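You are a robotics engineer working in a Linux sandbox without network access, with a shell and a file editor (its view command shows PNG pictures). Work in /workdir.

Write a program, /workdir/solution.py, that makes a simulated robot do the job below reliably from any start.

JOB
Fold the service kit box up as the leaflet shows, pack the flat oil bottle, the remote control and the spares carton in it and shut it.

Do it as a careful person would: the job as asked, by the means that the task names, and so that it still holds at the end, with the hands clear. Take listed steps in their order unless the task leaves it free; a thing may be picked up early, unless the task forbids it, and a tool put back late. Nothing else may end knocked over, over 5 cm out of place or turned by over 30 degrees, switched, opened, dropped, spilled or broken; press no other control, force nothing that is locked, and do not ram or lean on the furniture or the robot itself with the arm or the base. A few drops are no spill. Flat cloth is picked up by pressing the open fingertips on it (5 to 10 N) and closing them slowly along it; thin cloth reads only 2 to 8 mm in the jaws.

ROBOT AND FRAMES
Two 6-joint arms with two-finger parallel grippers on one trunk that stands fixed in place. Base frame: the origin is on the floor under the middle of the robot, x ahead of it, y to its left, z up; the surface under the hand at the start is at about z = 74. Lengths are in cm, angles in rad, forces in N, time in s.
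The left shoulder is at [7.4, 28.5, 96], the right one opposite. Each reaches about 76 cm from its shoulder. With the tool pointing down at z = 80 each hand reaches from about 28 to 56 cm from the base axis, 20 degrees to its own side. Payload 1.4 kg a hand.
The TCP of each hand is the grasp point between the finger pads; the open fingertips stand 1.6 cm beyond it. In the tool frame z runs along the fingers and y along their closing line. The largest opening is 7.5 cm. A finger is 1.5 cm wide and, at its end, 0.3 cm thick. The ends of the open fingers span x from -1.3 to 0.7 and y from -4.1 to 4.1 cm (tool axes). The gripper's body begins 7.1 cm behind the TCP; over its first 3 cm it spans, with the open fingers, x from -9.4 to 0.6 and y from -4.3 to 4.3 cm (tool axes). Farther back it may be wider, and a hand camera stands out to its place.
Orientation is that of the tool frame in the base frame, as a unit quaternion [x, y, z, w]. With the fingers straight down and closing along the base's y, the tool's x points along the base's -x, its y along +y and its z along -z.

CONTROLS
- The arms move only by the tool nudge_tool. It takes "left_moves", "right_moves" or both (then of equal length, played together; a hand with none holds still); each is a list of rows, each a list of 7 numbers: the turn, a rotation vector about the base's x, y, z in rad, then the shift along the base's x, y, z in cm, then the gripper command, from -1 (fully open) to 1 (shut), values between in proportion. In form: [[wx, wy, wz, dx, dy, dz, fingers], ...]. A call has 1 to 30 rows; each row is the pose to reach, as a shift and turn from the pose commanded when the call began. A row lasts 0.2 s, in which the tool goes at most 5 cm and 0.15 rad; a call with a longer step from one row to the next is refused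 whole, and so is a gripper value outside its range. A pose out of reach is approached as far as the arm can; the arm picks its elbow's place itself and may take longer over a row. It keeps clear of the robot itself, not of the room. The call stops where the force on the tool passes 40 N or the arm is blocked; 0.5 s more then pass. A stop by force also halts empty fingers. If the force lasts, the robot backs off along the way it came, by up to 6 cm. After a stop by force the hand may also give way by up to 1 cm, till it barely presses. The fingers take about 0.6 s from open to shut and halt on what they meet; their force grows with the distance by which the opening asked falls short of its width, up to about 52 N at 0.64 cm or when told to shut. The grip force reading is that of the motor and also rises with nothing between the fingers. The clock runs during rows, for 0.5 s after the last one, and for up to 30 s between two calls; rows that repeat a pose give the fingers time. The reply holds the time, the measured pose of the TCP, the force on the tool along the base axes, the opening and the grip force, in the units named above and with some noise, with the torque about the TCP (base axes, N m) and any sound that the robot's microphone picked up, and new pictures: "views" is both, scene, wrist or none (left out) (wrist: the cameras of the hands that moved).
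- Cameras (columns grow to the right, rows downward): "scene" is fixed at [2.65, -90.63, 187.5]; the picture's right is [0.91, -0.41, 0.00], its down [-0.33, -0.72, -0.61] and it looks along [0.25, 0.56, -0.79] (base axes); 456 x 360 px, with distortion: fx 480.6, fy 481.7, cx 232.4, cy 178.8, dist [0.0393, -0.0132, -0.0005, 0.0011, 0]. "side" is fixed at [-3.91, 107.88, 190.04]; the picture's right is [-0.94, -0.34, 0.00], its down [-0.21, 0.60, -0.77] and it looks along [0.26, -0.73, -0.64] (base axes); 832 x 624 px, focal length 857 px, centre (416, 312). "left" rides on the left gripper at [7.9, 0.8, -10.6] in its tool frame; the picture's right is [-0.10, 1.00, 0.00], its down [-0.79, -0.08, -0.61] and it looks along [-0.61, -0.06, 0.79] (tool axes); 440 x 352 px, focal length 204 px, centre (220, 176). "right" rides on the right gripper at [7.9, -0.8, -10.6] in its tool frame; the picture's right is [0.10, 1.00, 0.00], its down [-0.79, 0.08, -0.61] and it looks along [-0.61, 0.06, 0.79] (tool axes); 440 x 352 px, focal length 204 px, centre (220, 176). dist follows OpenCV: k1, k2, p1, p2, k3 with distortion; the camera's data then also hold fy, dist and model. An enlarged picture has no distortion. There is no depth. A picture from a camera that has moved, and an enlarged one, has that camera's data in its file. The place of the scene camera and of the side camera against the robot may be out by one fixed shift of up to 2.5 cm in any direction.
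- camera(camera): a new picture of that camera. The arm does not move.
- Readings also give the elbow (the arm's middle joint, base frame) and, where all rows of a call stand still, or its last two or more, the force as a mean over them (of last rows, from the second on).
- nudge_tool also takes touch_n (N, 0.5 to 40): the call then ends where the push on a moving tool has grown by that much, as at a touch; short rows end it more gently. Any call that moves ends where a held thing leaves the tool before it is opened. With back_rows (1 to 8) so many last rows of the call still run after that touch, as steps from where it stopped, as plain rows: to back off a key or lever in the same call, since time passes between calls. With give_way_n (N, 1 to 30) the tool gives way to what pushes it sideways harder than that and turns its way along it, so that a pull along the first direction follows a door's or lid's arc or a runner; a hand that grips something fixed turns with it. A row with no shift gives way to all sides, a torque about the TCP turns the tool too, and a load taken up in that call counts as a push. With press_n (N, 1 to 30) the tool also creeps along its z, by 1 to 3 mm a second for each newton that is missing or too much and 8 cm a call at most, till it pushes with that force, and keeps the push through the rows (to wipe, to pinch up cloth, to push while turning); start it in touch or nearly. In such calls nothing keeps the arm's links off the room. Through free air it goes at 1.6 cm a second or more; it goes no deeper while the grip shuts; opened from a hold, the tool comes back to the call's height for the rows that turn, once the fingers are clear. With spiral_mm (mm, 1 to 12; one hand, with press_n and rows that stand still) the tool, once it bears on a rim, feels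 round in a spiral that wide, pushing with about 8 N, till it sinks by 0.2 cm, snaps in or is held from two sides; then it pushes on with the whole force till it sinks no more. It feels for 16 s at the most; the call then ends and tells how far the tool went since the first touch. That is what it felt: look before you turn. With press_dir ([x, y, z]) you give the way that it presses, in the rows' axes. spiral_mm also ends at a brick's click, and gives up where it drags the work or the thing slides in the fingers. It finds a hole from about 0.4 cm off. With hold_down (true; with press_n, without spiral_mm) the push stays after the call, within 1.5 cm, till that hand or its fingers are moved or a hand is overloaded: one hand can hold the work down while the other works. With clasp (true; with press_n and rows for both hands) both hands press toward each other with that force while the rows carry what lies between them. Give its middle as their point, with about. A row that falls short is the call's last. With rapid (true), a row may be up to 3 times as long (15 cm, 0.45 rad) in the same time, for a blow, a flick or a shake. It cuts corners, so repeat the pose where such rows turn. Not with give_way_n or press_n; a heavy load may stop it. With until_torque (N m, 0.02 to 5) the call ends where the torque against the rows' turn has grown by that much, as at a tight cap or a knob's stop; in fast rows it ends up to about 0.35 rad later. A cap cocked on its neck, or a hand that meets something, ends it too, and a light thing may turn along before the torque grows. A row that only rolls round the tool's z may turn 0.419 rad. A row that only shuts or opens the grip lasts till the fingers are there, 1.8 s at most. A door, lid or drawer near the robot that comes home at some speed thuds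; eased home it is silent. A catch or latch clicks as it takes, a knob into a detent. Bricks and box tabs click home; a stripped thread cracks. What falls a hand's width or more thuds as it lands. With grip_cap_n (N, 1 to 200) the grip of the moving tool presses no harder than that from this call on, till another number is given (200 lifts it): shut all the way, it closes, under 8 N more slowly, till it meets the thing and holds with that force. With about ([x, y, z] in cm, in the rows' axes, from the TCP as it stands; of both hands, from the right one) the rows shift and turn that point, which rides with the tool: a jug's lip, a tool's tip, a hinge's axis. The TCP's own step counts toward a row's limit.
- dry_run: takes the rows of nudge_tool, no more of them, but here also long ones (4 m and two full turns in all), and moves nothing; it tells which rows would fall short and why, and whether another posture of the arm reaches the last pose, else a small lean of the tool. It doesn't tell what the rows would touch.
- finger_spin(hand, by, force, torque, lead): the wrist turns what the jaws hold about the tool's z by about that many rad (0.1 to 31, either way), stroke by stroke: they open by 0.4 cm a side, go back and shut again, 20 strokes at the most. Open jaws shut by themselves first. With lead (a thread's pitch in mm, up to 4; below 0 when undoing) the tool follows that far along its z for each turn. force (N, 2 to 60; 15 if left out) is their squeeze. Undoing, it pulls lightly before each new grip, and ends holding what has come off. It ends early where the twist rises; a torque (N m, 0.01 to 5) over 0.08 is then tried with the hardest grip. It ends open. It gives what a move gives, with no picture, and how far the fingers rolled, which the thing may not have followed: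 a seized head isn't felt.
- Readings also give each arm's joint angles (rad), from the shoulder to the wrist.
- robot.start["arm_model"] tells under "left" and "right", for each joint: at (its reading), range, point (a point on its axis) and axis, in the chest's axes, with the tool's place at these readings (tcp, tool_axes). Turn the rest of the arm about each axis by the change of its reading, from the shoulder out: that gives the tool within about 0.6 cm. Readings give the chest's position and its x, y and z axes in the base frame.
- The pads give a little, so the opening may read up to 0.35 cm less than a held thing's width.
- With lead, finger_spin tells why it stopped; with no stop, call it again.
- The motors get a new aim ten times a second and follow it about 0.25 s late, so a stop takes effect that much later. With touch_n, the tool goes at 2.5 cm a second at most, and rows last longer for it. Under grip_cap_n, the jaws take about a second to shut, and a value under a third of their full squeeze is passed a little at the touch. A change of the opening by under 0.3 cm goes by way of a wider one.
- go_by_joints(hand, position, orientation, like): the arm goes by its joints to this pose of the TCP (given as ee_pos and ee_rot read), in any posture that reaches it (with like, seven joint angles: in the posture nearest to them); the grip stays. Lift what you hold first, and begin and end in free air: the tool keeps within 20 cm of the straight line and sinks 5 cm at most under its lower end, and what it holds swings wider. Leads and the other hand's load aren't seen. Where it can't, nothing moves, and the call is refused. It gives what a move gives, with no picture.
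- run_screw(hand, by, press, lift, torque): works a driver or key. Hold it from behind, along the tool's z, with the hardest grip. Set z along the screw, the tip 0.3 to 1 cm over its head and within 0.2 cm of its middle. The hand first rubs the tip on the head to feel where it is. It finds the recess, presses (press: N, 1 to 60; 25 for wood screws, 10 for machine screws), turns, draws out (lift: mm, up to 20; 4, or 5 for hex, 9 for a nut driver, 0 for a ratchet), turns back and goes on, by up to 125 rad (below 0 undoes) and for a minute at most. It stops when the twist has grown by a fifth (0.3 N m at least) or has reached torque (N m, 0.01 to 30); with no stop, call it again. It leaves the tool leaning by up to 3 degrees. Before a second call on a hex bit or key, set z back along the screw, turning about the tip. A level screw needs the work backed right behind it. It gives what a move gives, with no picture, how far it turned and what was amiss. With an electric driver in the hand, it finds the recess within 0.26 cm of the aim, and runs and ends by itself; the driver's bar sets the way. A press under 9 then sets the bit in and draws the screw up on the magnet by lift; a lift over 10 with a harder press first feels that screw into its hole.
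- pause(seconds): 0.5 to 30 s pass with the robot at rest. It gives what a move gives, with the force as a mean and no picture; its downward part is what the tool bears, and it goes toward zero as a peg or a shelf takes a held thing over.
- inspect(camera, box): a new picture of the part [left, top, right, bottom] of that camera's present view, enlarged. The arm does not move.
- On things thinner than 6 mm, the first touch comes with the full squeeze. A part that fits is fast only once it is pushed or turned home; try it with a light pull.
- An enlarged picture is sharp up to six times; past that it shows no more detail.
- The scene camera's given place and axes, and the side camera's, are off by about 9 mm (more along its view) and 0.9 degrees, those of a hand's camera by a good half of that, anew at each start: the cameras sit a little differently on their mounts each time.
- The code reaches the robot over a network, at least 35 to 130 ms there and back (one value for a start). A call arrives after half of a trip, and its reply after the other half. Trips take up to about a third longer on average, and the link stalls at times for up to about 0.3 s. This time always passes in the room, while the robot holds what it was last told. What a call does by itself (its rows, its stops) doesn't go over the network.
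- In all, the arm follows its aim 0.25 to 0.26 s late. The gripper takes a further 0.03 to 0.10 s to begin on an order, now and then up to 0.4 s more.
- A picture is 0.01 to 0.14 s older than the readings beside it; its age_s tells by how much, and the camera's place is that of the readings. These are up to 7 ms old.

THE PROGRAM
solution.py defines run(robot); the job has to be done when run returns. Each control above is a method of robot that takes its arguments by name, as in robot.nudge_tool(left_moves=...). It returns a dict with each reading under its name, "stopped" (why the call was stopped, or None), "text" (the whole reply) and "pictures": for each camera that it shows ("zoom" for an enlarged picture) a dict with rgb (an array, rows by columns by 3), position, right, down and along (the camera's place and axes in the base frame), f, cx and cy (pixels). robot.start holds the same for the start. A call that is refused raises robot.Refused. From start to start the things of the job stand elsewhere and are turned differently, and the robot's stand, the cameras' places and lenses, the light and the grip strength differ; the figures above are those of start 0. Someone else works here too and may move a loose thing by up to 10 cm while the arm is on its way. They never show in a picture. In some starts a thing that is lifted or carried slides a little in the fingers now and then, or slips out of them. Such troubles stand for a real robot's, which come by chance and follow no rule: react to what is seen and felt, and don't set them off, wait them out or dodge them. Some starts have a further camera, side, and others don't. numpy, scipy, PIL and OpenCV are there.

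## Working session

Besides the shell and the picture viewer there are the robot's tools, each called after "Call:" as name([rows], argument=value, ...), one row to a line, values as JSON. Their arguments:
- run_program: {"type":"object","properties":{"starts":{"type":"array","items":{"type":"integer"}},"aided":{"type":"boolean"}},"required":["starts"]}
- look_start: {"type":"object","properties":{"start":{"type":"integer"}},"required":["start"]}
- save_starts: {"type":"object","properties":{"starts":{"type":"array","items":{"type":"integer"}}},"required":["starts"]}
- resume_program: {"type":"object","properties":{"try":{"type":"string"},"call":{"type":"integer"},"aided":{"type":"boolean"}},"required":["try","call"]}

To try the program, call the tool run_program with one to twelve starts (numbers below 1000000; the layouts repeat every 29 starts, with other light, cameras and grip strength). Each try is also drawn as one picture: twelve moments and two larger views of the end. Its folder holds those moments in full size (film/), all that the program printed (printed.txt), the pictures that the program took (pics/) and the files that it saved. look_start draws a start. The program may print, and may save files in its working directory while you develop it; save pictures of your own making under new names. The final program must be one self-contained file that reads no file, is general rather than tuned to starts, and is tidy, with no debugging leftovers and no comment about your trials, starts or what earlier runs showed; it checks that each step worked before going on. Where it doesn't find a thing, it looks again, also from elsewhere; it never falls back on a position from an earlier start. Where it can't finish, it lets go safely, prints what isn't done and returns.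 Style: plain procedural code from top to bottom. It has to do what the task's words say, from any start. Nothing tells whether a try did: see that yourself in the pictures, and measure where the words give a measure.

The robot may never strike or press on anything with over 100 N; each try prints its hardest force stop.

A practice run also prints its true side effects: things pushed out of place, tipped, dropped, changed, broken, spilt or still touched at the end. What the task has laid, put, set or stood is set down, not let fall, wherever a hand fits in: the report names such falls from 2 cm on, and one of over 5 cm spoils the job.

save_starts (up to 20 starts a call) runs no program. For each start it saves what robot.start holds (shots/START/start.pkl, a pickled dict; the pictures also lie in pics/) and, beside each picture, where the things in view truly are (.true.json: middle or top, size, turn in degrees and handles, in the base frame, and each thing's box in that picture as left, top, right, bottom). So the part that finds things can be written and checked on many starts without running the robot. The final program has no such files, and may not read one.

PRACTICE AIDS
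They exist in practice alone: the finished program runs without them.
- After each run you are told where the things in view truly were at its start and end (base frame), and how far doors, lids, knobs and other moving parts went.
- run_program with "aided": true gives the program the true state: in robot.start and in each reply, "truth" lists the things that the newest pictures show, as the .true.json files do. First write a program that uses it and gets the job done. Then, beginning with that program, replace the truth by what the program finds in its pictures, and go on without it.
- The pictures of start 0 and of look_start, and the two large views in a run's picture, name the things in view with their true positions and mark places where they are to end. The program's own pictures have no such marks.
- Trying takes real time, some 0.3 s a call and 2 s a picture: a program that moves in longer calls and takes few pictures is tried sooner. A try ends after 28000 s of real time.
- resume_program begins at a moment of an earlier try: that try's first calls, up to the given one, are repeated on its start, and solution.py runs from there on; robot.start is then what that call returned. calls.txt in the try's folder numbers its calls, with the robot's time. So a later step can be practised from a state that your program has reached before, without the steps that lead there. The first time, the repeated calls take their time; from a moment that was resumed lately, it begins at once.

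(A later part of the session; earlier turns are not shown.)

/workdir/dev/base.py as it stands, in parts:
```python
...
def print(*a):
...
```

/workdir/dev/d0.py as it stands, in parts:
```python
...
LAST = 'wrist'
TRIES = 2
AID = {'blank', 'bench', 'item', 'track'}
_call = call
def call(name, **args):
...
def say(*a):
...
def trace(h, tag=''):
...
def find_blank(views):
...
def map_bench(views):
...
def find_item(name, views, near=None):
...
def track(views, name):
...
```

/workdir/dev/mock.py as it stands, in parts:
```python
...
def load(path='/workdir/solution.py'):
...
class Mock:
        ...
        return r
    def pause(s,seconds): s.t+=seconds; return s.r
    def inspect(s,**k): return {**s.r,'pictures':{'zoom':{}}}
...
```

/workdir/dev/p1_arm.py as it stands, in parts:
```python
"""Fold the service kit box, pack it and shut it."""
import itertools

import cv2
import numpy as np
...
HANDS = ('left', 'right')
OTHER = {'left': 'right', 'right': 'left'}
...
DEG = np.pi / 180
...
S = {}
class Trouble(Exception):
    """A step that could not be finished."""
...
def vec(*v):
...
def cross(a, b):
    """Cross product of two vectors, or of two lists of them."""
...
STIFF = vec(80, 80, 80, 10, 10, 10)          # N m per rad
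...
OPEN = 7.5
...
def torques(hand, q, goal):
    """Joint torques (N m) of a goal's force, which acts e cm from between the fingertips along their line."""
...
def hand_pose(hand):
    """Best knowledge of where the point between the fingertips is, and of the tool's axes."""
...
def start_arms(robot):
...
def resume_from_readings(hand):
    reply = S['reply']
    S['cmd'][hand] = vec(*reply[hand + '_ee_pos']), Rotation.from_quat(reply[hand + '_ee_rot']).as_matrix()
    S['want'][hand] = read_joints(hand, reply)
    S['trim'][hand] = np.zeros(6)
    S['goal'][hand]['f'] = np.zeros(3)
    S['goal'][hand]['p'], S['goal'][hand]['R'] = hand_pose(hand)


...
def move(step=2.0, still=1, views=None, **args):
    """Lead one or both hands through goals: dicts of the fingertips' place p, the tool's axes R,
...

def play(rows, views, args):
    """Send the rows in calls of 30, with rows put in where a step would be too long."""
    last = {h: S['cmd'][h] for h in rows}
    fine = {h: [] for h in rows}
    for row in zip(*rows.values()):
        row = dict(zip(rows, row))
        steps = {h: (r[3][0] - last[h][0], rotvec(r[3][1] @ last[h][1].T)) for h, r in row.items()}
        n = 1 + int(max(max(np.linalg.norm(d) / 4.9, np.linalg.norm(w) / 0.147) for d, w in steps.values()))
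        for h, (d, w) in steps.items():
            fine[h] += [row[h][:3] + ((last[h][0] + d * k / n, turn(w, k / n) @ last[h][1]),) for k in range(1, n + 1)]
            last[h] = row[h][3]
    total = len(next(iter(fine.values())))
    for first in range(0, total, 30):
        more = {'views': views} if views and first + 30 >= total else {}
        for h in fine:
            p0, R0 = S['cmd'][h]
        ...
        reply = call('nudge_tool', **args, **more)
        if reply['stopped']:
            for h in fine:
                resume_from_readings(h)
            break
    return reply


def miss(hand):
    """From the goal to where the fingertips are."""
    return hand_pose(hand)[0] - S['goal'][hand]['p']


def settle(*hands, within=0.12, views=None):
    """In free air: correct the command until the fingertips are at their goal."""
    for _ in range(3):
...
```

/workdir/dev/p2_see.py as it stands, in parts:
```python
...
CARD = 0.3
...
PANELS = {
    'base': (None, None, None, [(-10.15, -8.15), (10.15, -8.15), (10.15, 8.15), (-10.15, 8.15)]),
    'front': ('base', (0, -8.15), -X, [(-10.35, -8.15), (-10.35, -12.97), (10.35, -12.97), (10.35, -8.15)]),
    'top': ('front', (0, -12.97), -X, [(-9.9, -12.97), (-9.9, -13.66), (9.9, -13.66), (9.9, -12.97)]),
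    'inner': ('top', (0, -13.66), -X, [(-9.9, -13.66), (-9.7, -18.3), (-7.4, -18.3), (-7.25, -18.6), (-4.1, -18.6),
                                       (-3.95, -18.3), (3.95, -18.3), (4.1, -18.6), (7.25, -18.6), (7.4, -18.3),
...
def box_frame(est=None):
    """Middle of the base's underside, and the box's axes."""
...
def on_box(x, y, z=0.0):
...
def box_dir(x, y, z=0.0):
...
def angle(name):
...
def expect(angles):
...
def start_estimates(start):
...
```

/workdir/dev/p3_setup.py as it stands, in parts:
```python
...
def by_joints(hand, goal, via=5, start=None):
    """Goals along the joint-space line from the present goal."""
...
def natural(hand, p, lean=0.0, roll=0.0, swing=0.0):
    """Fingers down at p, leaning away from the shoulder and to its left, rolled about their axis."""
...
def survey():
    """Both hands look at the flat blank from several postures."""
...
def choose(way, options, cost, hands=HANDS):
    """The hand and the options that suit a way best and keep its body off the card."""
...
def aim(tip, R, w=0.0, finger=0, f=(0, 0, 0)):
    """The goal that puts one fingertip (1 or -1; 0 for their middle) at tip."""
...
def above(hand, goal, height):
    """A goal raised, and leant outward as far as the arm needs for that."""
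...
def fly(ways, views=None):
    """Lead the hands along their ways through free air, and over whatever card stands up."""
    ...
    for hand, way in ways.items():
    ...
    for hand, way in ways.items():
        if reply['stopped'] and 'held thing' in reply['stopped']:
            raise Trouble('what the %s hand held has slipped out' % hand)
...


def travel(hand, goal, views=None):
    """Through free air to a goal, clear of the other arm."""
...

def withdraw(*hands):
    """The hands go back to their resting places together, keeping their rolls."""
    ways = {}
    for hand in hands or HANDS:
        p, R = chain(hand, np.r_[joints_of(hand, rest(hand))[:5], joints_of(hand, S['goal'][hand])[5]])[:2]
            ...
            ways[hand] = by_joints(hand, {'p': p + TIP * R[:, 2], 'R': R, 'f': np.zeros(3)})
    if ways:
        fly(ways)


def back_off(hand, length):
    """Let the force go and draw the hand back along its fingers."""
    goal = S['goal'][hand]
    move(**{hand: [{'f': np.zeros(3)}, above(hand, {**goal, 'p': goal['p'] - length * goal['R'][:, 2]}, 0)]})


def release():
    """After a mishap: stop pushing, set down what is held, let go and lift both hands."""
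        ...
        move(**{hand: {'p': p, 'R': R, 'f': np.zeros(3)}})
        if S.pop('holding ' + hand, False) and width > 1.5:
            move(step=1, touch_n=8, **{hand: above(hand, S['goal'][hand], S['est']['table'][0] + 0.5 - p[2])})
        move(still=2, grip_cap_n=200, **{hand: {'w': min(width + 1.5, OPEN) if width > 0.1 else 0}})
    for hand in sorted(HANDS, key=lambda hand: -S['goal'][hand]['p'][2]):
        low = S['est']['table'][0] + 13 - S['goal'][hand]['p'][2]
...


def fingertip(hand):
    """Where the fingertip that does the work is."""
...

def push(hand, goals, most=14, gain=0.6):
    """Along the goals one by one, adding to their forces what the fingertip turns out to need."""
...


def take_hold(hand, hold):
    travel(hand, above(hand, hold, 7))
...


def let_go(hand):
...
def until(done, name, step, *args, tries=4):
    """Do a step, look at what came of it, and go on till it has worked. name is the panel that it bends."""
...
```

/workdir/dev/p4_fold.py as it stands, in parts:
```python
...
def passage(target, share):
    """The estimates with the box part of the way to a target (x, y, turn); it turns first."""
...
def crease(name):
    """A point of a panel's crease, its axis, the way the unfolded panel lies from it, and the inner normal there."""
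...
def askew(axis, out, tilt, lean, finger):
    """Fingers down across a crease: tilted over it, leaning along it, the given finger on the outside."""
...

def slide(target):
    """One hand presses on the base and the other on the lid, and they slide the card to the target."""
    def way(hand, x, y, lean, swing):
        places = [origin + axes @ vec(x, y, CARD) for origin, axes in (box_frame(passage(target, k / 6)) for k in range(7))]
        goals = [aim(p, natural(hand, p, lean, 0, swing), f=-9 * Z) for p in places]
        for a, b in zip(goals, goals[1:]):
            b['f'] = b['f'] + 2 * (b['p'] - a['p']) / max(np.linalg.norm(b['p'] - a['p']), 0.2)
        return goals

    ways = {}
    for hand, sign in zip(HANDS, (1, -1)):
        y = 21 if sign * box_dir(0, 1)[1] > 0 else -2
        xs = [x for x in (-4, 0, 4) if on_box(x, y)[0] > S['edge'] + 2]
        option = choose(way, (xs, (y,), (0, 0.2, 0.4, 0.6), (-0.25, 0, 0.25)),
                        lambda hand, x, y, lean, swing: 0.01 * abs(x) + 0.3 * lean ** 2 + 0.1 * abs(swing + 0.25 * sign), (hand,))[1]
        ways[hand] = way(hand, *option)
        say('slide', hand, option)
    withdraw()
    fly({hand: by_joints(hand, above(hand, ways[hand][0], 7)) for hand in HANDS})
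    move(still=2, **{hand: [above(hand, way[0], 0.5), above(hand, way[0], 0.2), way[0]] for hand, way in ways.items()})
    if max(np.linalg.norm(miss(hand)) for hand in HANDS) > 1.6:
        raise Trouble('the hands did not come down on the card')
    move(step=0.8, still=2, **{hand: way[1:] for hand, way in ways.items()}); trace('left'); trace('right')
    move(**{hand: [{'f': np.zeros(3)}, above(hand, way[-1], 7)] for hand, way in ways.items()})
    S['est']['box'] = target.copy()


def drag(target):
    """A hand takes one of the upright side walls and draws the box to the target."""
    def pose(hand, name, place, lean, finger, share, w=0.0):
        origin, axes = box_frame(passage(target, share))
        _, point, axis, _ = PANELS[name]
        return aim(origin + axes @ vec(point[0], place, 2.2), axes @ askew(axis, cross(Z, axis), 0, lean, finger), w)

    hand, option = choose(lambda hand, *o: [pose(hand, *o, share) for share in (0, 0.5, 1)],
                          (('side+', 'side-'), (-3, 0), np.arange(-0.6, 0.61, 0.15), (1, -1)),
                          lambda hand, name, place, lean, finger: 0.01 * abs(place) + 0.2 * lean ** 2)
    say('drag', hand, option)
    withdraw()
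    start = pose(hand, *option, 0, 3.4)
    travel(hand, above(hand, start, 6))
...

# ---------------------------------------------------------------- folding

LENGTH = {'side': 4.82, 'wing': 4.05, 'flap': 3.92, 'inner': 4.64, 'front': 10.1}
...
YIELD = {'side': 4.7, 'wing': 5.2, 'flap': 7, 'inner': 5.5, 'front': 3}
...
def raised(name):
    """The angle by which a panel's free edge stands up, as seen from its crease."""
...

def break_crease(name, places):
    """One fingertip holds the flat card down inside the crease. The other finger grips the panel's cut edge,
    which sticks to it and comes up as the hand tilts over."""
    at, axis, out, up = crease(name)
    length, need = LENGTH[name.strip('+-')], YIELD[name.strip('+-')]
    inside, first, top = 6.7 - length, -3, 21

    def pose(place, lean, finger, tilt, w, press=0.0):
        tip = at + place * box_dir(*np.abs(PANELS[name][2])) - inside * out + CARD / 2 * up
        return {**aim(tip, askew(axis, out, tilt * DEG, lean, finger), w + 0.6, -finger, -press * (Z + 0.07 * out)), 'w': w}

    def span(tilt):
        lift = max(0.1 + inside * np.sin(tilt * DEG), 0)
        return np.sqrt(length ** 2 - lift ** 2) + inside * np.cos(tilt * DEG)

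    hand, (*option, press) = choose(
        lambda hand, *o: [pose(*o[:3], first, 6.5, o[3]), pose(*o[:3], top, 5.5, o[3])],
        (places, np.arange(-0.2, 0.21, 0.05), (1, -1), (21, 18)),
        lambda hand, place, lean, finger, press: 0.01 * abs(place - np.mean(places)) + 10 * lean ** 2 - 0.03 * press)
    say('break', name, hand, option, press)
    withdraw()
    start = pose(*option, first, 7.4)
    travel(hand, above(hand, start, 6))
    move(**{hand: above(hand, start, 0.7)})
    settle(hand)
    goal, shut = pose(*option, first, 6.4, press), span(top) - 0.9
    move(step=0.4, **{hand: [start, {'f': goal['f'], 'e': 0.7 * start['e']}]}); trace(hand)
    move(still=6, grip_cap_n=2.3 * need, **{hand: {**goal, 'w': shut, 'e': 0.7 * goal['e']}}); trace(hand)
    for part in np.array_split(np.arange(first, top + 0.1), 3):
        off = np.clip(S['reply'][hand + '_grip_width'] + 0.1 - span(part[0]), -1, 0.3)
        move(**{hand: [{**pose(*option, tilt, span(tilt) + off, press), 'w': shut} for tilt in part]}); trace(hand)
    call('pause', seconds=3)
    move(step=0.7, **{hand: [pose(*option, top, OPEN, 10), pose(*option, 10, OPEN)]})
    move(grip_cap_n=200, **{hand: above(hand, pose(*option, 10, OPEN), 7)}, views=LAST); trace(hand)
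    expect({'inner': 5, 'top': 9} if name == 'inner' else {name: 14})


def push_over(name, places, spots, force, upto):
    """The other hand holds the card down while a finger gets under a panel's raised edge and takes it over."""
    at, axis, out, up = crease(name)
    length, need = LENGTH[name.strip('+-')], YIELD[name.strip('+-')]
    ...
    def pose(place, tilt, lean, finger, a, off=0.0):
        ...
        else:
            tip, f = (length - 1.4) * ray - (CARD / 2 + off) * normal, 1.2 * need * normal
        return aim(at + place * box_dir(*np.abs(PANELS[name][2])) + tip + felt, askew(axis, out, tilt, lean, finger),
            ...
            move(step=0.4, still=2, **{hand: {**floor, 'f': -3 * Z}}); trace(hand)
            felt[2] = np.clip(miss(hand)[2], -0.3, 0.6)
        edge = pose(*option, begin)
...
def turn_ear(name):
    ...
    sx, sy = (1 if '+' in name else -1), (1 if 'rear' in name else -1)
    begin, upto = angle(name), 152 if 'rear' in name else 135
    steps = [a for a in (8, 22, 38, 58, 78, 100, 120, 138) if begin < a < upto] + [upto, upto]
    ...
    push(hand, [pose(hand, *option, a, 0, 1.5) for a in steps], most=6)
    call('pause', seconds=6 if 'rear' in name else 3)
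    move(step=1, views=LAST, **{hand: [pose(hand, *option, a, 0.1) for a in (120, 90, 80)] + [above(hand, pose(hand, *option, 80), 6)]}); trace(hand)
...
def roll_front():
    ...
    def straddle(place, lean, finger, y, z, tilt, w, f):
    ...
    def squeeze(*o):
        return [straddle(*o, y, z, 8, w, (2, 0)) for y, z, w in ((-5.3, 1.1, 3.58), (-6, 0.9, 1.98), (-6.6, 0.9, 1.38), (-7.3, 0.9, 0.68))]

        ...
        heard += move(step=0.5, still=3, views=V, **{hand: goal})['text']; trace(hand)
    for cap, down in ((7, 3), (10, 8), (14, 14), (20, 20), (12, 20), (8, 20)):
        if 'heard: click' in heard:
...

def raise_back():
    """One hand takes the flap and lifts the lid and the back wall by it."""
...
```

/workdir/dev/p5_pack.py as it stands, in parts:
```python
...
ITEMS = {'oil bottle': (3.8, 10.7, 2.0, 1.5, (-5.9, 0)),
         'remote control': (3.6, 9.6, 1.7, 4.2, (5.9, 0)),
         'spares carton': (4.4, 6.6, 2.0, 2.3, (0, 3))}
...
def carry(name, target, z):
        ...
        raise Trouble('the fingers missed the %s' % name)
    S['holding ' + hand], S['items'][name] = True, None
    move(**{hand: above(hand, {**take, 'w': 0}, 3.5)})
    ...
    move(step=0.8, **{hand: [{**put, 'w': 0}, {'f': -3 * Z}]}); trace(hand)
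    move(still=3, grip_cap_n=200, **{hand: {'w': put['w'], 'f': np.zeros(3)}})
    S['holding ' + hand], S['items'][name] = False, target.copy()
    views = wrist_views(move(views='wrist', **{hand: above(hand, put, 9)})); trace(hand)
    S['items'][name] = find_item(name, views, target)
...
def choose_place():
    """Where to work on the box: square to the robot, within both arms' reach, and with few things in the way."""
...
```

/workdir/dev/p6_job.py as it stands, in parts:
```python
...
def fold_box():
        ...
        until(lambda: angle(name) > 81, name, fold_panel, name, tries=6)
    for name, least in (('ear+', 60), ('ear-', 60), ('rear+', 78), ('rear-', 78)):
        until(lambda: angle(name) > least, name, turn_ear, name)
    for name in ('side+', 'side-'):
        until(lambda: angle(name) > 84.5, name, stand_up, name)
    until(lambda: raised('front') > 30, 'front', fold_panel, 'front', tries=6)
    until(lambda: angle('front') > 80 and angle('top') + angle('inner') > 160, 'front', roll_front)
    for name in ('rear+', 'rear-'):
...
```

```bash
cd /workdir; cat > tmp/brk.py <<'E'
import glob,re,sys
for d in sorted(glob.glob('runs/%s*'%sys.argv[1])):
    L=open(d+'/out.txt').read().split('\n')
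    for i,l in enumerate(L):
        if ' break ' in l:
            n=l.split()[2]; key='top' if n=='inner' else n
            out=[]
            for t in [t for t in L[i+1:i+9] if ' miss ' in t][:6]:
                m=re.search(r'miss (\S+) tilt (\S+) w (\S+) (\S+) f \S+ F (\S+)',t); a=re.search(re.escape(key)+r'=(-?\d+)',t.split('F ')[-1])
                out.append((m,a.group(1) if a else '.'))
            if len(out)<6: continue
            print(d[9:],' '.join(l.split()[2:]).replace('np.float64','')[:34].ljust(34),'z',out[0][0].group(1).split(',')[2],'m',out[1][0].group(1),'t',out[1][0].group(2),'|',' '.join('%s/%s:%s'%(m.group(3),m.group(4)[:-1],a) for m,a in out[1:5]),'->',out[5][1])
E
python3 tmp/brk.py 059; python3 tmp/brk.py 057
```

```text
start13 side+ right (-5, -0.0, -1) 21      z 0.5 m 0.3,0.3,0.2 t -2,0 | 6.18/14:. 6.15/12:10 5.51/0:0 5.48/0:. -> .
start13 side+ right (-5, -0.0, -1) 21      z 0.4 m 0.2,0.1,0.2 t -2,0 | 6.21/15:. 6.15/12:10 5.51/0:0 5.48/0:. -> .
start13 side+ right (-5, -0.0, -1) 21      z 0.2 m 0.2,0.3,0.3 t -2,1 | 6.06/12:. 6.03/9:10 5.86/1:0 5.48/0:. -> .
start13 side+ right (-5, -0.0, -1) 21      z 0.4 m 0.3,0.4,0.2 t -2,1 | 5.89/15:. 5.86/12:11 5.77/8:21 5.54/0:8 -> .
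start13 side- right (0, -0.0, 1) 21        z 0.3 m 0.2,0.3,0.3 t 4,0 | 6.55/11:1 6.5/9:11 6.41/8:22 6.26/8:34 -> 14
start13 inner right (-2, -0.0, -1) 21      z 0.2 m 0.2,-0.3,0.1 t 1,2 | 6.61/9:. 6.55/14:5 6.47/10:10 6.32/9:16 -> 3
start13 inner right (-2, 0.05, -1) 21      z 0.2 m 0.5,-0.3,0.2 t 4,2 | 6.55/8:. 6.44/11:7 6.35/15:13 6.23/9:18 -> 5
start13 inner right (-2, 0.05, -1) 21      z 0.3 m 0.6,-0.4,0.2 t 4,2 | 6.64/12:. 6.58/9:10 6.47/12:15 6.29/10:21 -> 7
start13 wing+ left (23, 0.05, 1) 21        z 0.1 m 0.2,-0.3,-0.0 t -2,2 | 5.86/7:. 5.54/0:1 5.51/0:. 5.48/0:. -> .
start13 wing+ left (23, 0.05, 1) 21        z 0.1 m 0.4,-0.4,0.0 t -2,2 | 5.94/8:. 5.89/13:13 5.68/11:25 5.39/0:12 -> .
start13 wing- left (21, -0.0, -1) 21       z 0.1 m 0.1,-0.3,0.1 t 3,0 | 6.61/8:1 6.55/13:13 6.38/14:28 6.12/9:41 -> 19
start13 flap left (0, -0.0, 1) 21          z 0.0 m 0.4,0.3,-0.0 t 1,-2 | 6.47/14:. 6.41/14:11 6.29/14:24 5.63/10:37 -> 16
start22 side+ left (0, -0.0, -1) 21        z 0.2 m 0.0,0.2,0.2 t -3,-0 | 6.9/10:. 5.57/0:. 5.53/0:. 5.49/0:. -> .
start22 side+ left (0, -0.0, -1) 21        z 0.2 m 0.0,0.3,0.1 t -4,-0 | 6.75/10:. 5.57/0:. 5.53/0:. 5.51/0:. -> .
start22 side+ left (0, -0.0, -1) 21        z 0.3 m 0.1,0.2,0.1 t -4,-0 | 6.4/11:. 6.21/9:9 5.51/0:0 5.47/0:. -> .
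start22 side+ left (0, -0.0, -1) 21        z 0.2 m 0.1,0.0,0.1 t -3,-1 | 6.44/9:. 6.37/10:10 6.29/11:20 6.16/9:32 -> 13
start22 side- left (-2.5, -0.0, 1) 21      z 0.2 m -0.2,0.2,0.1 t 2,0 | 6.1/12:. 6.06/9:10 5.99/10:21 5.47/0:7 -> .
start22 inner left (2, -0.05, 1) 21        z 0.1 m -0.3,-0.3,0.0 t -4,2 | 6.52/12:1 6.48/10:5 6.38/15:10 6.29/9:17 -> 3
start22 inner left (2, -0.05, 1) 21        z 0.2 m -0.2,-0.3,0.1 t -3,2 | 6.42/10:. 6.37/16:8 6.29/12:14 6.1/10:19 -> 5
start22 inner left (2, -0.05, 1) 21        z 0.2 m -0.0,-0.4,0.1 t -3,1 | 6.52/8:. 6.44/14:10 6.35/9:16 6.02/10:22 -> 7
start22 wing+ right (21, -0.0, 1) 21       z 0.1 m 0.0,0.0,0.0 t -3,-1 | 7.01/0:. 6.16/10:12 5.91/9:25 5.7/6:39 -> 17
start24 side+ right (-5, -0.0, -1) 21      z 0.7 m -0.1,-0.3,0.4 t -2,-1 | 6.3/8:. 6.04/10:9 5.95/10:20 5.84/9:30 -> 12
start24 side- right (0, -0.0, 1) 21        z 0.2 m -0.1,0.2,0.2 t 3,1 | 6.3/15:. 6.26/12:11 6.18/8:22 5.78/9:32 -> 13
start24 inner right (-2, -0.0, -1) 21      z 0.2 m 0.5,-0.3,0.1 t 1,2 | 6.38/13:1 6.34/10:5 6.26/16:10 6.16/9:17 -> 3
start24 inner right (-2, 0.05, -1) 21      z 0.3 m 0.4,-0.4,0.2 t 4,2 | 6.46/8:. 6.41/10:8 6.34/9:13 6.22/10:19 -> 5
start24 inner right (-2, 0.05, -1) 21      z 0.3 m 0.4,-0.4,0.2 t 4,2 | 6.55/8:. 6.41/8:10 6.31/11:16 6.22/8:21 -> 7
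start4 side+ right (-5, 0.05, -1) 18      z 0.1 m 0.2,0.1,0.1 t -2,3 | 5.98/14:. 5.9/12:10 5.94/0:3 5.62/0:. -> .
start4 side+ right (-5, -0.0, -1) 21      z 0.2 m 0.2,0.4,0.1 t -2,0 | 5.9/15:. 5.87/12:13 5.8/7:23 5.72/2:33 -> 13
start4 side- right (0, -0.0, 1) 21        z -4.1 m -2.9,-1.2,-3.8 t -4,-0 | 5.58/0:. 5.54/0:. 5.51/0:. 5.47/0:. -> .
start9 side+ right (-2.5, -0.0, -1) 21    z 0.2 m 0.2,0.2,0.0 t -2,0 | 6.36/13:. 6.32/11:10 6.22/7:21 5.56/0:5 -> .
start9 side+ right (-2.5, -0.0, -1) 21    z 0.3 m 0.4,0.2,0.1 t -2,0 | 6.16/13:. 6.12/10:16 5.7/0:7 5.56/0:. -> .
start9 side- right (0, -0.0, 1) 21        z 0.3 m -0.1,0.0,0.2 t 2,-0 | 6.42/12:. 6.38/9:9 5.54/0:0 5.5/0:. -> .
start9 side- right (0, -0.0, 1) 21        z 0.4 m -0.3,0.1,0.2 t 2,-0 | 6.3/8:. 6.26/10:10 6.16/8:21 6.04/9:31 -> 13
start9 inner right (-2, 0.05, -1) 21      z 0.2 m 0.1,-0.2,0.1 t 3,2 | 6.36/14:1 6.32/12:5 6.24/8:11 6.12/9:17 -> 3
start9 inner right (-2, 0.05, -1) 21      z 0.2 m 0.7,-0.2,0.2 t 4,2 | 6.56/8:. 6.52/13:8 6.42/9:14 6.28/8:20 -> 5
start9 inner right (-2, 0.05, -1) 21      z 0.3 m 0.5,-0.2,0.3 t 4,2 | 6.5/14:6 6.44/11:10 6.36/14:16 6.22/7:22 -> 7
start7 flap left (0, -0.0, 1) 21          z -0.4 m -0.0,0.4,-0.5 t -0,-1 | 6.56/14:. 6.52/11:12 6.38/11:25 5.52/7:36 -> 16
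```

```bash
cd /workdir; python3 - <<'E'
import pickle,numpy as np
np.set_printoptions(precision=2,suppress=True,linewidth=200)
L=pickle.load(open('runs/059_start22/log.pkl','rb'))
for l in L:
    if l[0] in (390,391,409,410,370,371,379,380) and l[1]=='nudge_tool':
        print(l[0],{k:(np.array(v)[[0,len(v)//2,-1]].round(2).tolist() if 'moves' in k else v) for k,v in l[2].items()})
        r=l[3]; print('   ',r['stopped'],r['right_ee_pos'],r['right_ft_force'],r['left_ee_pos'],r['left_ft_force'],r['right_joint angles'])
E
grep -E "^\[(39[5-9]|40[0-9]|43[1-9]|46[0-6])\]" runs/059_start24/out.txt | cut -c1-120
```

```text
370 {'left_moves': [[0.0, 0.01, -0.0, -0.33, 0.99, 0.21, 0.63], [0.0, 0.01, -0.0, -0.33, 0.99, 0.21, 0.63], [0.0, 0.01, -0.0, -0.33, 0.99, 0.21, 0.63]]}
    stopped in row 3 (left hand): the held thing left the tool; the commanded pose is now the measured one [35.85, 2.56, 76.3] [0.9, -0.7, -0.3] [38.16, 17.25, 77.44] [-0.8, 1.1, 0.4] [0.627, 0.908, 0.0, 1.484, 0.744, 1.285, 1.389]
371 {'left_moves': [[-0.03, 0.01, 0.01, -0.42, -0.45, -1.1, 0.73], [-0.06, 0.0, 0.02, -0.32, -1.1, -1.53, 0.82], [-0.06, 0.0, 0.02, -0.32, -1.1, -1.53, 0.82]]}
    None [35.97, 2.41, 76.2] [0.0, -1.6, 2.4] [38.24, 17.12, 77.4] [2.8, 4.5, 8.4] [0.627, 0.908, 0.0, 1.484, 0.744, 1.299, 1.389]
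379 {'left_moves': [[-0.02, 0.02, 0.1, -1.47, 3.43, 1.62, 0.2], [-0.11, -0.01, 0.39, -6.36, 11.27, 6.32, 0.2], [-0.13, -0.02, 0.49, -8.55, 13.11, 7.39, 0.2]], 'right_moves': [[0.0, -0.0, 0.0, -0.01, -0.01, 0.59, 1.0], [-0.16, -0.05, -0.43, 2.54, -20.05, 8.05, 1.0], [-0.27, -0.06, -0.7, -2.28, -30.71, 11.63, 1.0]]}
    None [36.77, -22.12, 103.18] [0.8, -0.2, 0.3] [30.2, 29.83, 95.57] [0.7, 1.0, 0.3] [0.016, -0.005, 0.0, 1.682, 1.265, 1.386, 1.463]
380 {'right_moves': [[-0.01, 0.01, -0.0, 0.34, -0.2, 1.82, 1.0], [-0.12, 0.14, -0.02, -1.59, -3.78, -5.12, 1.0], [-0.18, 0.2, -0.02, -2.54, -5.56, -8.32, 1.0]]}
    None [34.0, -27.49, 95.52] [0.4, -0.3, 0.2] [30.19, 29.84, 95.57] [1.9, 0.0, 0.7] [-0.072, 0.051, 0.0, 1.873, 1.211, 1.559, 1.388]
390 {'right_moves': [[0.0, -0.0, 0.0, -0.02, -0.02, -0.53, -0.97], [-0.0, 0.08, -0.0, -2.19, -0.93, -2.5, -0.97], [0.01, 0.14, -0.0, -3.62, -1.29, -3.77, -0.97]]}
    None [28.18, -11.8, 75.44] [3.3, 1.2, 25.0] [33.3, 36.8, 95.32] [0.9, -0.4, 0.6] [0.799, 0.496, 0.0, 2.206, 0.394, 1.571, -0.831]
391 {'grip_cap_n': 11.959999999999999, 'right_moves': [[0.01, -0.01, 0.02, 1.1, 0.51, 0.22, -0.46], [0.01, -0.01, 0.02, 1.1, 0.51, 0.22, -0.46], [0.01, -0.01, 0.02, 1.1, 0.51, 0.22, -0.46]]}
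    stopped in row 2 (right hand): the force on the tool passed its limit at 40 N (the readings are from after the stop); the commanded pose is now the measured one [28.54, -11.76, 75.74] [0.5, 2.2, 1.9] [33.29, 36.76, 95.32] [-0.5, -0.7, -0.5] [0.796, 0.49, 0.0, 2.199, 0.401, 1.578, -0.833]
409 {'right_moves': [[0.0, -0.03, 0.0, 0.67, 0.06, 0.73, -0.73], [0.0, -0.03, 0.0, 0.67, 0.06, 0.73, -0.73], [0.0, -0.03, 0.0, 0.67, 0.06, 0.73, -0.73]]}
    None [28.12, -16.4, 76.97] [-0.3, 0.2, -1.1] [37.28, -4.92, 75.92] [0.5, 0.5, 21.2] [0.197, 0.271, 0.0, 2.684, -0.005, 1.276, 1.717]
410 {'right_moves': [[-0.02, 0.03, -0.0, -0.86, -0.4, -1.46, -0.73], [-0.04, 0.04, -0.0, -1.44, -0.74, -2.25, -0.73], [-0.04, 0.04, -0.0, -1.44, -0.74, -2.25, -0.73]]}
    stopped in row 3 (right hand): the force on the tool passed its limit at 40 N (the readings are from after the stop); the commanded pose is now the measured one [27.91, -16.58, 76.25] [1.1, 0.5, 0.6] [37.07, -4.95, 76.35] [1.2, -0.1, 0.6] [0.195, 0.302, 0.0, 2.691, -0.038, 1.285, 1.716]
[395] SEEN t=952 [41.1  -9.89 -0.04] front=51 top=33 inner=70 side+=88 ear+=85 rear+=87 side-=87 ear-=85 rear-=90
[395] roll right (0, -0.3, -1) hold (0.0, 7.0, -0.13, -0.21)
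[398]  L 0.0,7.0,0.3 miss -0.6,0.4,0.3 tilt -7,-13 w 0.0 40N f 0,0,-22 F -1,1,27 box [38.7, -10.9, 74.1] -3.0 t0
[400]  R -0.0,-8.5,6.3 miss -0.7,0.1,-0.5 tilt -20,25 w 7.01 0N f 0,0,0 F 0,-1,1 front=49 top=36 inner=80
[401]  R 0.0,-5.0,6.3 miss -0.6,0.5,-0.7 tilt -20,26 w 7.01 0N f -0,1,0 F -2,-1,-0 front=52 top=33 inner=70 side+=87 sid
[402]  R 0.0,-2.1,6.3 miss -0.5,-0.3,-0.4 tilt -20,25 w 7.04 2N f 1,2,1 F -3,-5,1 front=84 side+=86 ear+=89 side-=85 ear
[403]  R -0.0,-5.3,2.6 miss -0.4,0.0,0.8 tilt -18,13 w 4.13 54N f 1,1,-6 F -1,0,15 front=82 top=3 inner=118 side+=87 sid
[404]  R -0.0,-6.2,1.9 miss -0.4,0.6,1.6 tilt -18,13 w 4.1 51N f 1,2,-7 F -0,4,18 front=81
[405]  R -0.0,-6.4,1.7 miss -0.3,0.5,1.5 tilt -18,12 w 4.03 48N f 1,2,-9 F -0,1,19 inner=120 side+=88 side-=88
[406]  R -0.0,-6.4,1.7 miss -0.3,0.5,1.0 tilt -18,6 w 3.71 55N f 1,2,-9 F 0,1,16 front=84 top=-2 inner=130 side+=90 side
[407]  R 0.0,-5.3,1.1 miss -0.3,0.3,0.5 tilt -18,-7 w 3.84 1N f 0,2,0 F -4,-4,5 front=88 top=24 inner=115 side+=89 ear-=
[408]  R 0.0,-6.0,0.9 miss -0.4,-0.5,0.8 tilt -18,-9 w 2.03 5N f 0,2,0 F -3,-7,6 front=90 top=39 inner=127 ear+=90 box [
[409] STOP stopped in row 4 (right hand): the held thing left the tool; the commanded pose is now the measured one
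[409]  R -0.4,-6.9,1.8 miss 0.0,0.0,0.0 tilt -19,-7 w 1.43 4N f 0,0,0 F 1,-4,6 top=52 inner=122 box [38.8, -10.9, 74.2] 
[431] SEEN t=1036 [41.09 -9.69 -0.02] front=51 top=34 inner=74 side+=88 ear+=85 rear+=87 side-=87 ear-=85 rear-=89
[431] roll right (1.5, -0.15, -1) hold (0.0, 7.0, -0.29, -0.38)
[434]  L 0.0,7.0,0.3 miss -0.3,0.1,0.5 tilt -18,-23 w 0.0 40N f 0,0,-22 F -1,1,26 front=51 box [38.7, -10.7, 74.1] -3.0 
[436]  R 1.5,-8.5,6.3 miss -0.1,-0.0,-0.2 tilt -9,25 w 7.0 0N f 0,0,0 F -0,0,-0 side+=87
[437]  R 1.5,-5.0,6.3 miss -0.2,0.3,-0.0 tilt -10,26 w 7.0 0N f 0,2,0 F -2,-1,0 front=54
[438]  R 1.5,-2.1,6.3 miss -0.1,-0.1,0.2 tilt -10,26 w 7.01 2N f 0,3,0 F -0,-3,1 front=89 side+=86 ear+=90 side-=86 ear-
[439]  R 1.5,-5.5,2.5 miss 0.5,-0.1,-1.2 tilt -7,14 w 2.93 2N f 0,2,-8 F -2,-1,3 top=45 inner=109
[460] SEEN t=1101 [ 40.92 -10.89  -0.03] front=52 top=34 inner=74 side+=88 ear+=86 rear+=87 side-=87 ear-=85 rear-=89
[460] roll right (0, -0.3, -1) hold (0.0, 7.0, -0.14, -0.21)
[463]  L 0.0,7.0,0.3 miss -0.3,0.2,0.4 tilt -7,-12 w 0.0 39N f 0,0,-22 F -2,1,27 
[465]  R -0.0,-8.5,6.3 miss -0.2,0.0,0.2 tilt -19,25 w 7.0 0N f 0,0,0 F -1,-0,1 
[466]  R -0.0,-5.0,6.3 miss -0.2,0.3,0.3 tilt -19,26 w 7.0 0N f -0,2,0 F -1,-1,0 front=54 side+=87
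```

```bash
cd /workdir/dev; python3 - <<'E'
def sub(f,a,b,cnt=1):
    s=open(f).read(); assert a in s,(f,a); open(f,'w').write(s.replace(a,b) if cnt==0 else s.replace(a,b,cnt))
def between(f,a,b,new):
    s=open(f).read(); i=s.index(a); j=s.index(b,i); open(f,'w').write(s[:i]+new+s[j:])
sub('p1_arm.py','import itertools\n','import itertools\nimport re\n')
sub('p1_arm.py','''    S['goal'][hand]['f'] = np.zeros(3)
    S['goal'][hand]['p'], S['goal'][hand]['R'] = hand_pose(hand)
''','''    S['goal'][hand] = {**S['goal'][hand], 'f': np.zeros(3)}
    S['goal'][hand]['p'], S['goal'][hand]['R'] = hand_pose(hand)
''')
sub('p1_arm.py','def play(rows, views, args):\n    """Send the rows in calls of 30, with rows put in where a step would be too long."""',
'def play(rows, views, args, again=2):\n    """Send the rows in calls of 30, with rows put in where a step would be too long.\n    A stop lets both hands go slack: a hand that held the card down does so again, and work on the card goes on."""')
sub('p1_arm.py','''        if reply['stopped']:
            for h in fine:
                resume_from_readings(h)
            break
''','''        if reply['stopped']:
            goals, S['astray'] = dict(S['goal']), True
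            for h in HANDS:
                resume_from_readings(h)
            for h in HANDS:
                if h not in fine and goals[h]['f'].any() and again:
                    move(**{h: goals[h]})
            row = re.search(r'row (\\d+)', reply['stopped'])
            row = first + int(row.group(1)) - 1 if row else first
            let_slip = 'held thing' in reply['stopped'] and not S.get('carrying')
            if again > 0 and (let_slip or any(way[row][0]['f'].any() for way in fine.values())):
                return play({h: way[row:] + way[-1:] for h, way in fine.items()}, views, args, again - (0.5 if let_slip else 2))
            break
''')
sub('p3_setup.py',"if S.pop('holding ' + hand, False) and width > 1.5:","if S.get('carrying') == hand and width > 1.5:")
sub('p3_setup.py',"    for hand in sorted(HANDS, key=lambda hand: -S['goal'][hand]['p'][2]):","    S['carrying'] = None\n    for hand in sorted(HANDS, key=lambda hand: -S['goal'][hand]['p'][2]):")
sub('p5_pack.py',"S['holding ' + hand], S['items'][name] = True, None","S['carrying'], S['items'][name] = hand, None")
sub('p5_pack.py',"""    move(still=3, grip_cap_n=200, **{hand: {'w': put['w'], 'f': np.zeros(3)}})
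    S['holding ' + hand], S['items'][name] = False, target.copy()
""","""    S['carrying'], S['items'][name] = None, target.copy()
    move(still=3, grip_cap_n=200, **{hand: {'w': put['w'], 'f': np.zeros(3)}})
""")
sub('p3_setup.py',"if reply['stopped'] and 'held thing' in reply['stopped']:","if 'held thing' in (reply['stopped'] or '') and S.get('carrying'):")
sub('p3_setup.py','''    if ways:
        fly(ways)

''','''    if ways:
        fly(ways)
    if S.pop('astray', False):
        for hand in HANDS:
            p, R = S['cmd'][hand]
            call('go_by_joints', hand=hand, position=p.tolist(), orientation=Rotation.from_matrix(R).as_quat().tolist(),
                 like=list(S['reply'][hand + '_joint angles']))
            S['trim'][hand] = np.zeros(6)

''')
sub('p3_setup.py','''def withdraw(*hands):
    """The hands go back to their resting places together, keeping their rolls."""
    ways = {}
    for hand in hands or HANDS:''','''def withdraw():
    """The hands go back to their resting places together, keeping their rolls.
    After a stop their commands are known only roughly, so they are set anew there."""
    ways = {}
    for hand in HANDS:''')
between('p3_setup.py','def push(','def take_hold','''def lacking(hand):
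    """How far the working fingertip is short of its goal, and the force that would make that up in free air."""
    goal = S['goal'][hand]
    short = goal['p'] + goal['e'] * goal['R'][:, 1] - fingertip(hand)
    lever = np.column_stack([torques(hand, S['want'][hand], {**goal, 'f': d}) for d in np.eye(3)])
    return short, np.linalg.solve(100 * lever.T @ (lever / STIFF[:, None]), short)


def capped(v, most):
    return v * min(1, most / (np.linalg.norm(v) + 1e-9))


def push(hand, goals, most=14, gain=0.6):
    """Along the goals one by one, adding to their forces what the fingertip turns out to need."""
    more = np.zeros(3)
    for goal in goals:
        if move(step=0.7, views=V, **{hand: {**goal, 'f': capped(goal['f'] + more, most)}})['stopped']:
            raise Trouble('the %s hand was stopped while pushing' % hand)
        short, force = lacking(hand)
        trace(hand)
        if np.linalg.norm(short) > 3.5:
            move(**{hand: {'f': np.zeros(3)}})
            raise Trouble('the %s hand lost its touch' % hand)
        more = S['goal'][hand]['f'] - goal['f'] + gain * force


''')
between('p4_fold.py','def slide(','# ---------------------------------------------------------------- folding','''def slide(target):
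    """One hand presses on the base and the other on the lid, and they slide the card to the target."""
    change = target - S['est']['box']
    steps = 2 + int((np.linalg.norm(change[:2]) + 25 * abs(change[2])) / 3)

    def way(hand, x, y, lean, swing):
        places = [origin + axes @ vec(x, y, CARD) for origin, axes in (box_frame(passage(target, k / steps)) for k in range(steps + 1))]
        goals = [aim(p, natural(hand, p, lean, 0, swing), f=-8 * Z) for p in places]
        for a, b in zip(goals, goals[1:]):
            b['f'] = b['f'] + capped(20 * (b['p'] - a['p']), 4)
        return goals

    ways = {}
    for hand, sign in zip(HANDS, (1, -1)):
        y = 21 if sign * box_dir(0, 1)[1] > 0 else -2
        xs = [x for x in (-7, -4, 0, 4, 7) if on_box(x, y)[0] > S['edge'] + 3]
        option = choose(way, (xs, (y,), (0, 0.2, 0.4, 0.6), (-0.25, 0, 0.25)),
                        lambda hand, x, y, lean, swing: 0.01 * abs(x) + 0.3 * lean ** 2 + 0.1 * abs(swing + 0.25 * sign), (hand,))[1]
        ways[hand] = way(hand, *option)
        say('slide', hand, option)
    withdraw()
    fly({hand: by_joints(hand, above(hand, ways[hand][0], 7)) for hand in HANDS})
    move(still=2, **{hand: [above(hand, way[0], 0.5), above(hand, way[0], 0.2), way[0]] for hand, way in ways.items()})
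    if max(np.linalg.norm(miss(hand)) for hand in HANDS) > 1.6:
        raise Trouble('the hands did not come down on the card')
    more = {hand: np.zeros(3) for hand in HANDS}
    for k in [*range(1, steps + 1), steps, steps, steps]:
        move(step=0.8, **{hand: {**way[k], 'f': way[k]['f'] + more[hand]} for hand, way in ways.items()}); trace('left'); trace('right')
        for hand in HANDS:
            short, force = lacking(hand)
            more[hand] = capped(more[hand] + 0.8 * (force * vec(1, 1, 0) - force[2] * 0 * Z), 5)
        if k == steps and max(np.linalg.norm(miss(hand)[:2]) for hand in HANDS) < 0.5:
            break
    move(**{hand: [{'f': np.zeros(3)}, above(hand, way[-1], 7)] for hand, way in ways.items()})
    S['est']['box'] = target.copy()


def drag(target):
    """A hand takes one of the upright side walls and draws the box to the target."""
    def pose(hand, name, place, lean, finger, share, w=0.0):
        origin, axes = box_frame(passage(target, share))
        _, point, axis, _ = PANELS[name]
        return aim(origin + axes @ vec(point[0], place, 2.2), axes @ askew(axis, cross(Z, axis), 0, lean, finger), w)

    hand, option = choose(lambda hand, *o: [pose(hand, *o, share) for share in (0, 0.5, 1)],
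                          (upright_sides(), (-3, 0), np.arange(-0.6, 0.61, 0.15), (1, -1)),
                          lambda hand, name, place, lean, finger: 0.01 * abs(place) + 0.2 * lean ** 2)
    say('drag', hand, option)
    withdraw()
    start = pose(hand, *option, 0, 4.6)
    travel(hand, above(hand, start, 6))
    move(**{hand: start})
    move(still=4, grip_cap_n=30, **{hand: {'w': 0}})
    move(step=1.5, **{hand: [pose(hand, *option, share) for share in np.linspace(0.1, 1, 10)]}); trace(hand)
    settle(hand)
    move(still=2, grip_cap_n=200, **{hand: {'w': 3.4}})
    move(**{hand: above(hand, S['goal'][hand], 6)})
    S['est']['box'] = target.copy()


def upright_sides():
    return [name for name in ('side+', 'side-') if 68 < angle(name) < 105]


def bring(name=None):
    """Have the box at the work place; for a panel on the robot's side, with its crease over the bench."""
    target = S['place'].copy()
    inward = 9 if name is None else 12.2 if crease(name)[2][0] < -0.5 else 7
    target[0] = max(target[0], S['edge'] + inward)
    until(lambda: (np.abs(S['est']['box'] - target) < (1.2, 2.2, 0.09)).all(), None, drag if upright_sides() else slide, target)


''')
sub('p4_fold.py',"capped(more[hand] + 0.8 * (force * vec(1, 1, 0) - force[2] * 0 * Z), 5)","capped(more[hand] + capped(0.9 * short * vec(1, 1, 0), 2), 5)")
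sub('p4_fold.py',"""            short, force = lacking(hand)
            more[hand] = capped(more[hand] + capped(0.9 * short * vec(1, 1, 0), 2), 5)""","""            more[hand] = capped(more[hand] - capped(0.9 * miss(hand) * vec(1, 1, 0), 2), 5)""")
between('p4_fold.py','def break_crease','def push_over','''def break_crease(name, places):
    """One fingertip holds the flat card down inside the crease. The other finger grips the panel's cut edge,
    which sticks to it and comes up as the hand tilts over."""
    at, axis, out, up = crease(name)
    length, need = LENGTH[name.strip('+-')], YIELD[name.strip('+-')]
    inside = 6.7 - length

    def pose(place, lean, finger, tilt, w, press=0.0, share=1.0):
        tip = at + place * box_dir(*np.abs(PANELS[name][2])) - inside * out + CARD / 2 * up
        goal = aim(tip, askew(axis, out, tilt * DEG, lean, finger), w + 0.6, -finger, -press * (Z + 0.07 * out))
        return {**goal, 'w': w, 'e': share * goal['e']}

    def span(tilt):
        lift = max(0.1 + inside * np.sin(tilt * DEG), 0)
        return np.sqrt(length ** 2 - lift ** 2) + inside * np.cos(tilt * DEG)

    hand, (*option, press, top) = choose(
        lambda hand, *o: [pose(*o[:3], -3, 6.5, o[3]), pose(*o[:3], o[4], 5.5, o[3])],
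        (places, np.arange(-0.2, 0.21, 0.05), (1, -1), (23, 20, 17), (30, 21)),
        lambda hand, place, lean, finger, press, top: 0.01 * abs(place - np.mean(places)) + 10 * lean ** 2 - 0.03 * press - 0.005 * top)
    say('break', name, hand, option, press, top, VAR)
    withdraw()
    start, shut = pose(*option, -3, 7.4), span(top) - 0.9
    travel(hand, above(hand, start, 6))
    move(**{hand: above(hand, start, 0.7)})
    settle(hand)
    move(step=0.4, **{hand: [start, pose(*option, -3, 7.4, press, 0.8)]}); trace(hand)
    if miss(hand)[2] < -1.2:
        raise Trouble('there is nothing under the card there')
    if VAR[0]:
        move(still=4, grip_cap_n=8, **{hand: {**pose(*option, -3, 6.4, press, 0.8), 'w': shut}})
        move(still=2, **{hand: {**pose(*option, -4.5, 6.4, press, 0.3), 'w': shut}})
        move(still=2, grip_cap_n=VAR[1] * need, **{hand: {**pose(*option, -3, 6.4, press, 0.9), 'w': shut}}); trace(hand)
    else:
        move(still=6, grip_cap_n=VAR[1] * need, **{hand: {**pose(*option, -3, 6.4, press, 0.7), 'w': shut}}); trace(hand)
    off = np.clip(S['reply'][hand + '_grip_width'] + 0.1 - span(0), -1, 0.3)
    move(**{hand: [{**pose(*option, tilt, span(tilt) + off, press), 'w': shut} for tilt in np.arange(0, top + 1, 3)]}); trace(hand)
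    call('pause', seconds=2)
    move(step=0.7, **{hand: [pose(*option, top, OPEN, 10), pose(*option, 10, OPEN)]})
    move(grip_cap_n=200, **{hand: above(hand, pose(*option, 10, OPEN), 7)}, views=LAST); trace(hand)
    expect({'top': 10} if name == 'inner' else {name: 16})


''')
sub('p4_fold.py',"1.2 * need * normal","need * (1.2 if 'side' in name else 1.45) * normal")
sub('p4_fold.py',"felt[2] = np.clip(miss(hand)[2], -0.3, 0.6)","felt[2] = np.clip(miss(hand)[2], 0, 0.6)")
sub('p4_fold.py',"begin, upto = angle(name), 152 if 'rear' in name else 135","begin, upto = angle(name), 152")
sub('p4_fold.py',"call('pause', seconds=6 if 'rear' in name else 3)","call('pause', seconds=6)")
sub('p4_fold.py',"""[straddle(*o, y, z, 8, w, (2, 0)) for y, z, w in ((-5.3, 1.1, 3.58), (-6, 0.9, 1.98), (-6.6, 0.9, 1.38), (-7.3, 0.9, 0.68))]""",
"""[straddle(*o, y, z, 8, w, (2, -3)) for y, z, w in ((-5.5, 2.3, 3.4), (-6.1, 2, 2.1), (-6.7, 1.9, 1.4), (-7.3, 1.9, 0.68))]""")
between('p4_fold.py',"    for cap, down in ((7, 3)","def raise_back",'''    for stroke in range(3):
        if stroke and 'heard: click' not in heard:
            move(still=2, **{hand: {**straddle(*option, -7, 2, 8, 1.6, (1, 0))}})
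            move(step=0.7, **{hand: straddle(*option, -7, 3, 8, 1.6, (1, 0))}); trace(hand)
        for cap, down in ((9, 3), (12, 10), (16, 16), (20, 22), (12, 22)):
            if 'heard: click' not in heard:
                heard += move(step=0.5, still=4, grip_cap_n=cap, views=V, **{hand: {'w': 0, 'f': box_dir(0, 1, -down)}})['text']; trace(hand)
    move(still=2, grip_cap_n=200, **{hand: {'w': 3, 'f': np.zeros(3)}})
    move(views=LAST, **{hand: above(hand, S['goal'][hand], 9)}); trace(hand)
    let_go(OTHER[hand])
    expect({'front': 90, 'top': 80, 'inner': 99})


''')
sub('p6_job.py',"""    for name, least in (('ear+', 60), ('ear-', 60), ('rear+', 78), ('rear-', 78)):
        until(lambda: angle(name) > least, name, turn_ear, name)
    for name in ('side+', 'side-'):
        until(lambda: angle(name) > 84.5, name, stand_up, name)
    until(lambda: raised('front') > 30, 'front', fold_panel, 'front', tries=6)
""","""    for name in ('ear+', 'ear-', 'rear+', 'rear-'):
        until(lambda: angle(name) > 76, name, turn_ear, name)
    for name in ('side+', 'side-'):
        until(lambda: angle(name) > 84.5, name, stand_up, name)
    until(lambda: raised('front') > 30, 'front', fold_panel, 'front', tries=6)
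    for name in ('side+', 'side-'):
        until(lambda: angle(name) > 84.5, name, stand_up, name)
""")
sub('d0.py',"TRIES = 2\n","TRIES = 2\nVAR = (1, 2.5)\n")
E
cat > e2.py <<'E'
def observe(name=None):
    withdraw(); S['views'] = []; track([], name)
def main(robot):
    global VAR, LAST
    LAST = None
    start_estimates(robot.start); start_arms(robot)
    withdraw(); find_blank([]); survey(); map_bench([])
    S['edge'] += 1
    for n in ITEMS: S['items'][n] = find_item(n, [{'n': 0}])
    S['items'] = {n: p for n, p in S['items'].items() if p is not None}
    S['place'] = choose_place(); say('place', S['place'])
    S['astray'] = S['lay'] % 2 == 0
    for k, name in enumerate(('side+', 'inner', 'flap', 'wing+', 'side-', 'wing-')):
        VAR = ((1, 2.3), (0, 2.3), (1, 2.8), (0, 2.8))[(S['idx'] if 'idx' in S else [9,13,19,22,24,4,11,21,0,5,26,7].index(S['lay']) + k) % 4]
        try:
            bring(name if name[-1] in '+-' else None)
            break_crease(name, {'side': (-5, -2.5, 0, 2.5, 5), 'wing': (19, 21, 23, 25), 'flap': (-3, 0, 3), 'inner': (-2, 0, 2)}[name.strip('+-')])
        except Trouble as why:
            say('TROUBLE', why); release()
        observe()
E
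sed -i 's/    def pause(s,seconds)/    def go_by_joints(s,**k): return s.r\n    def pause(s,seconds)/' mock.py
cd ..; python3 dev/build.py dev/e2.py; export OMP_NUM_THREADS=1; python3 dev/mock.py 26 | cut -c1-150 & python3 dev/mock.py 21 | cut -c1-150 > tmp/o; wait; cat tmp/o
```

```text
[1] layout 26 gauge [0. 0. 0.] [74.]
[1] place [40. -5.  0.]
[1] slide left (0, 21, 0, -0.25)
[1] slide right (-7, -2, 0.2, 0.25)
[19] break side+ right (-5, 0.05, -1) 20 21 (1, 2.8)
[30] break inner right (0, -0.0, -1) 23 30 (0, 2.8)
[39] break flap left (0, -0.0, 1) 23 30 (1, 2.3)
[50] break wing+ left (21, 0.05, 1) 20 21 (0, 2.3)
[59] slide left (0, 21, 0, -0.25)
[59] slide right (0, -2, 0, 0.25)
[66] break side- right (0, -0.0, 1) 23 21 (1, 2.8)
[77] break wing- left (21, -0.0, -1) 23 30 (0, 2.8)
[86] END 179.8
 cpu 7.1 sim 180 calls 78
[1] layout 21 gauge [0. 0. 0.] [74.]
[1] place [40. -9.  0.]
[1] slide left (0, 21, 0, -0.25)
[1] slide right (0, -2, 0.2, 0.25)
[15] break side+ right (-5, -0.0, -1) 20 21 (0, 2.8)
[24] slide left (0, 21, 0, -0.25)
[24] slide right (0, -2, 0, 0.25)
[30] break inner right (0, -0.0, -1) 23 30 (1, 2.3)
[41] break flap left (0, -0.0, 1) 23 30 (0, 2.3)
[50] slide left (0, 21, 0, -0.25)
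[50] slide right (0, -2, 0, 0.25)
[56] break wing+ left (23, 0.05, 1) 20 21 (1, 2.8)
[67] slide left (0, 21, 0, -0.25)
[67] slide right (0, -2, 0, 0.25)
[74] break side- right (0, -0.0, 1) 23 21 (0, 2.8)
[83] break wing- left (21, -0.0, -1) 23 21 (1, 2.3)
[94] END 203.8
 cpu 6.7 sim 204 calls 88
```

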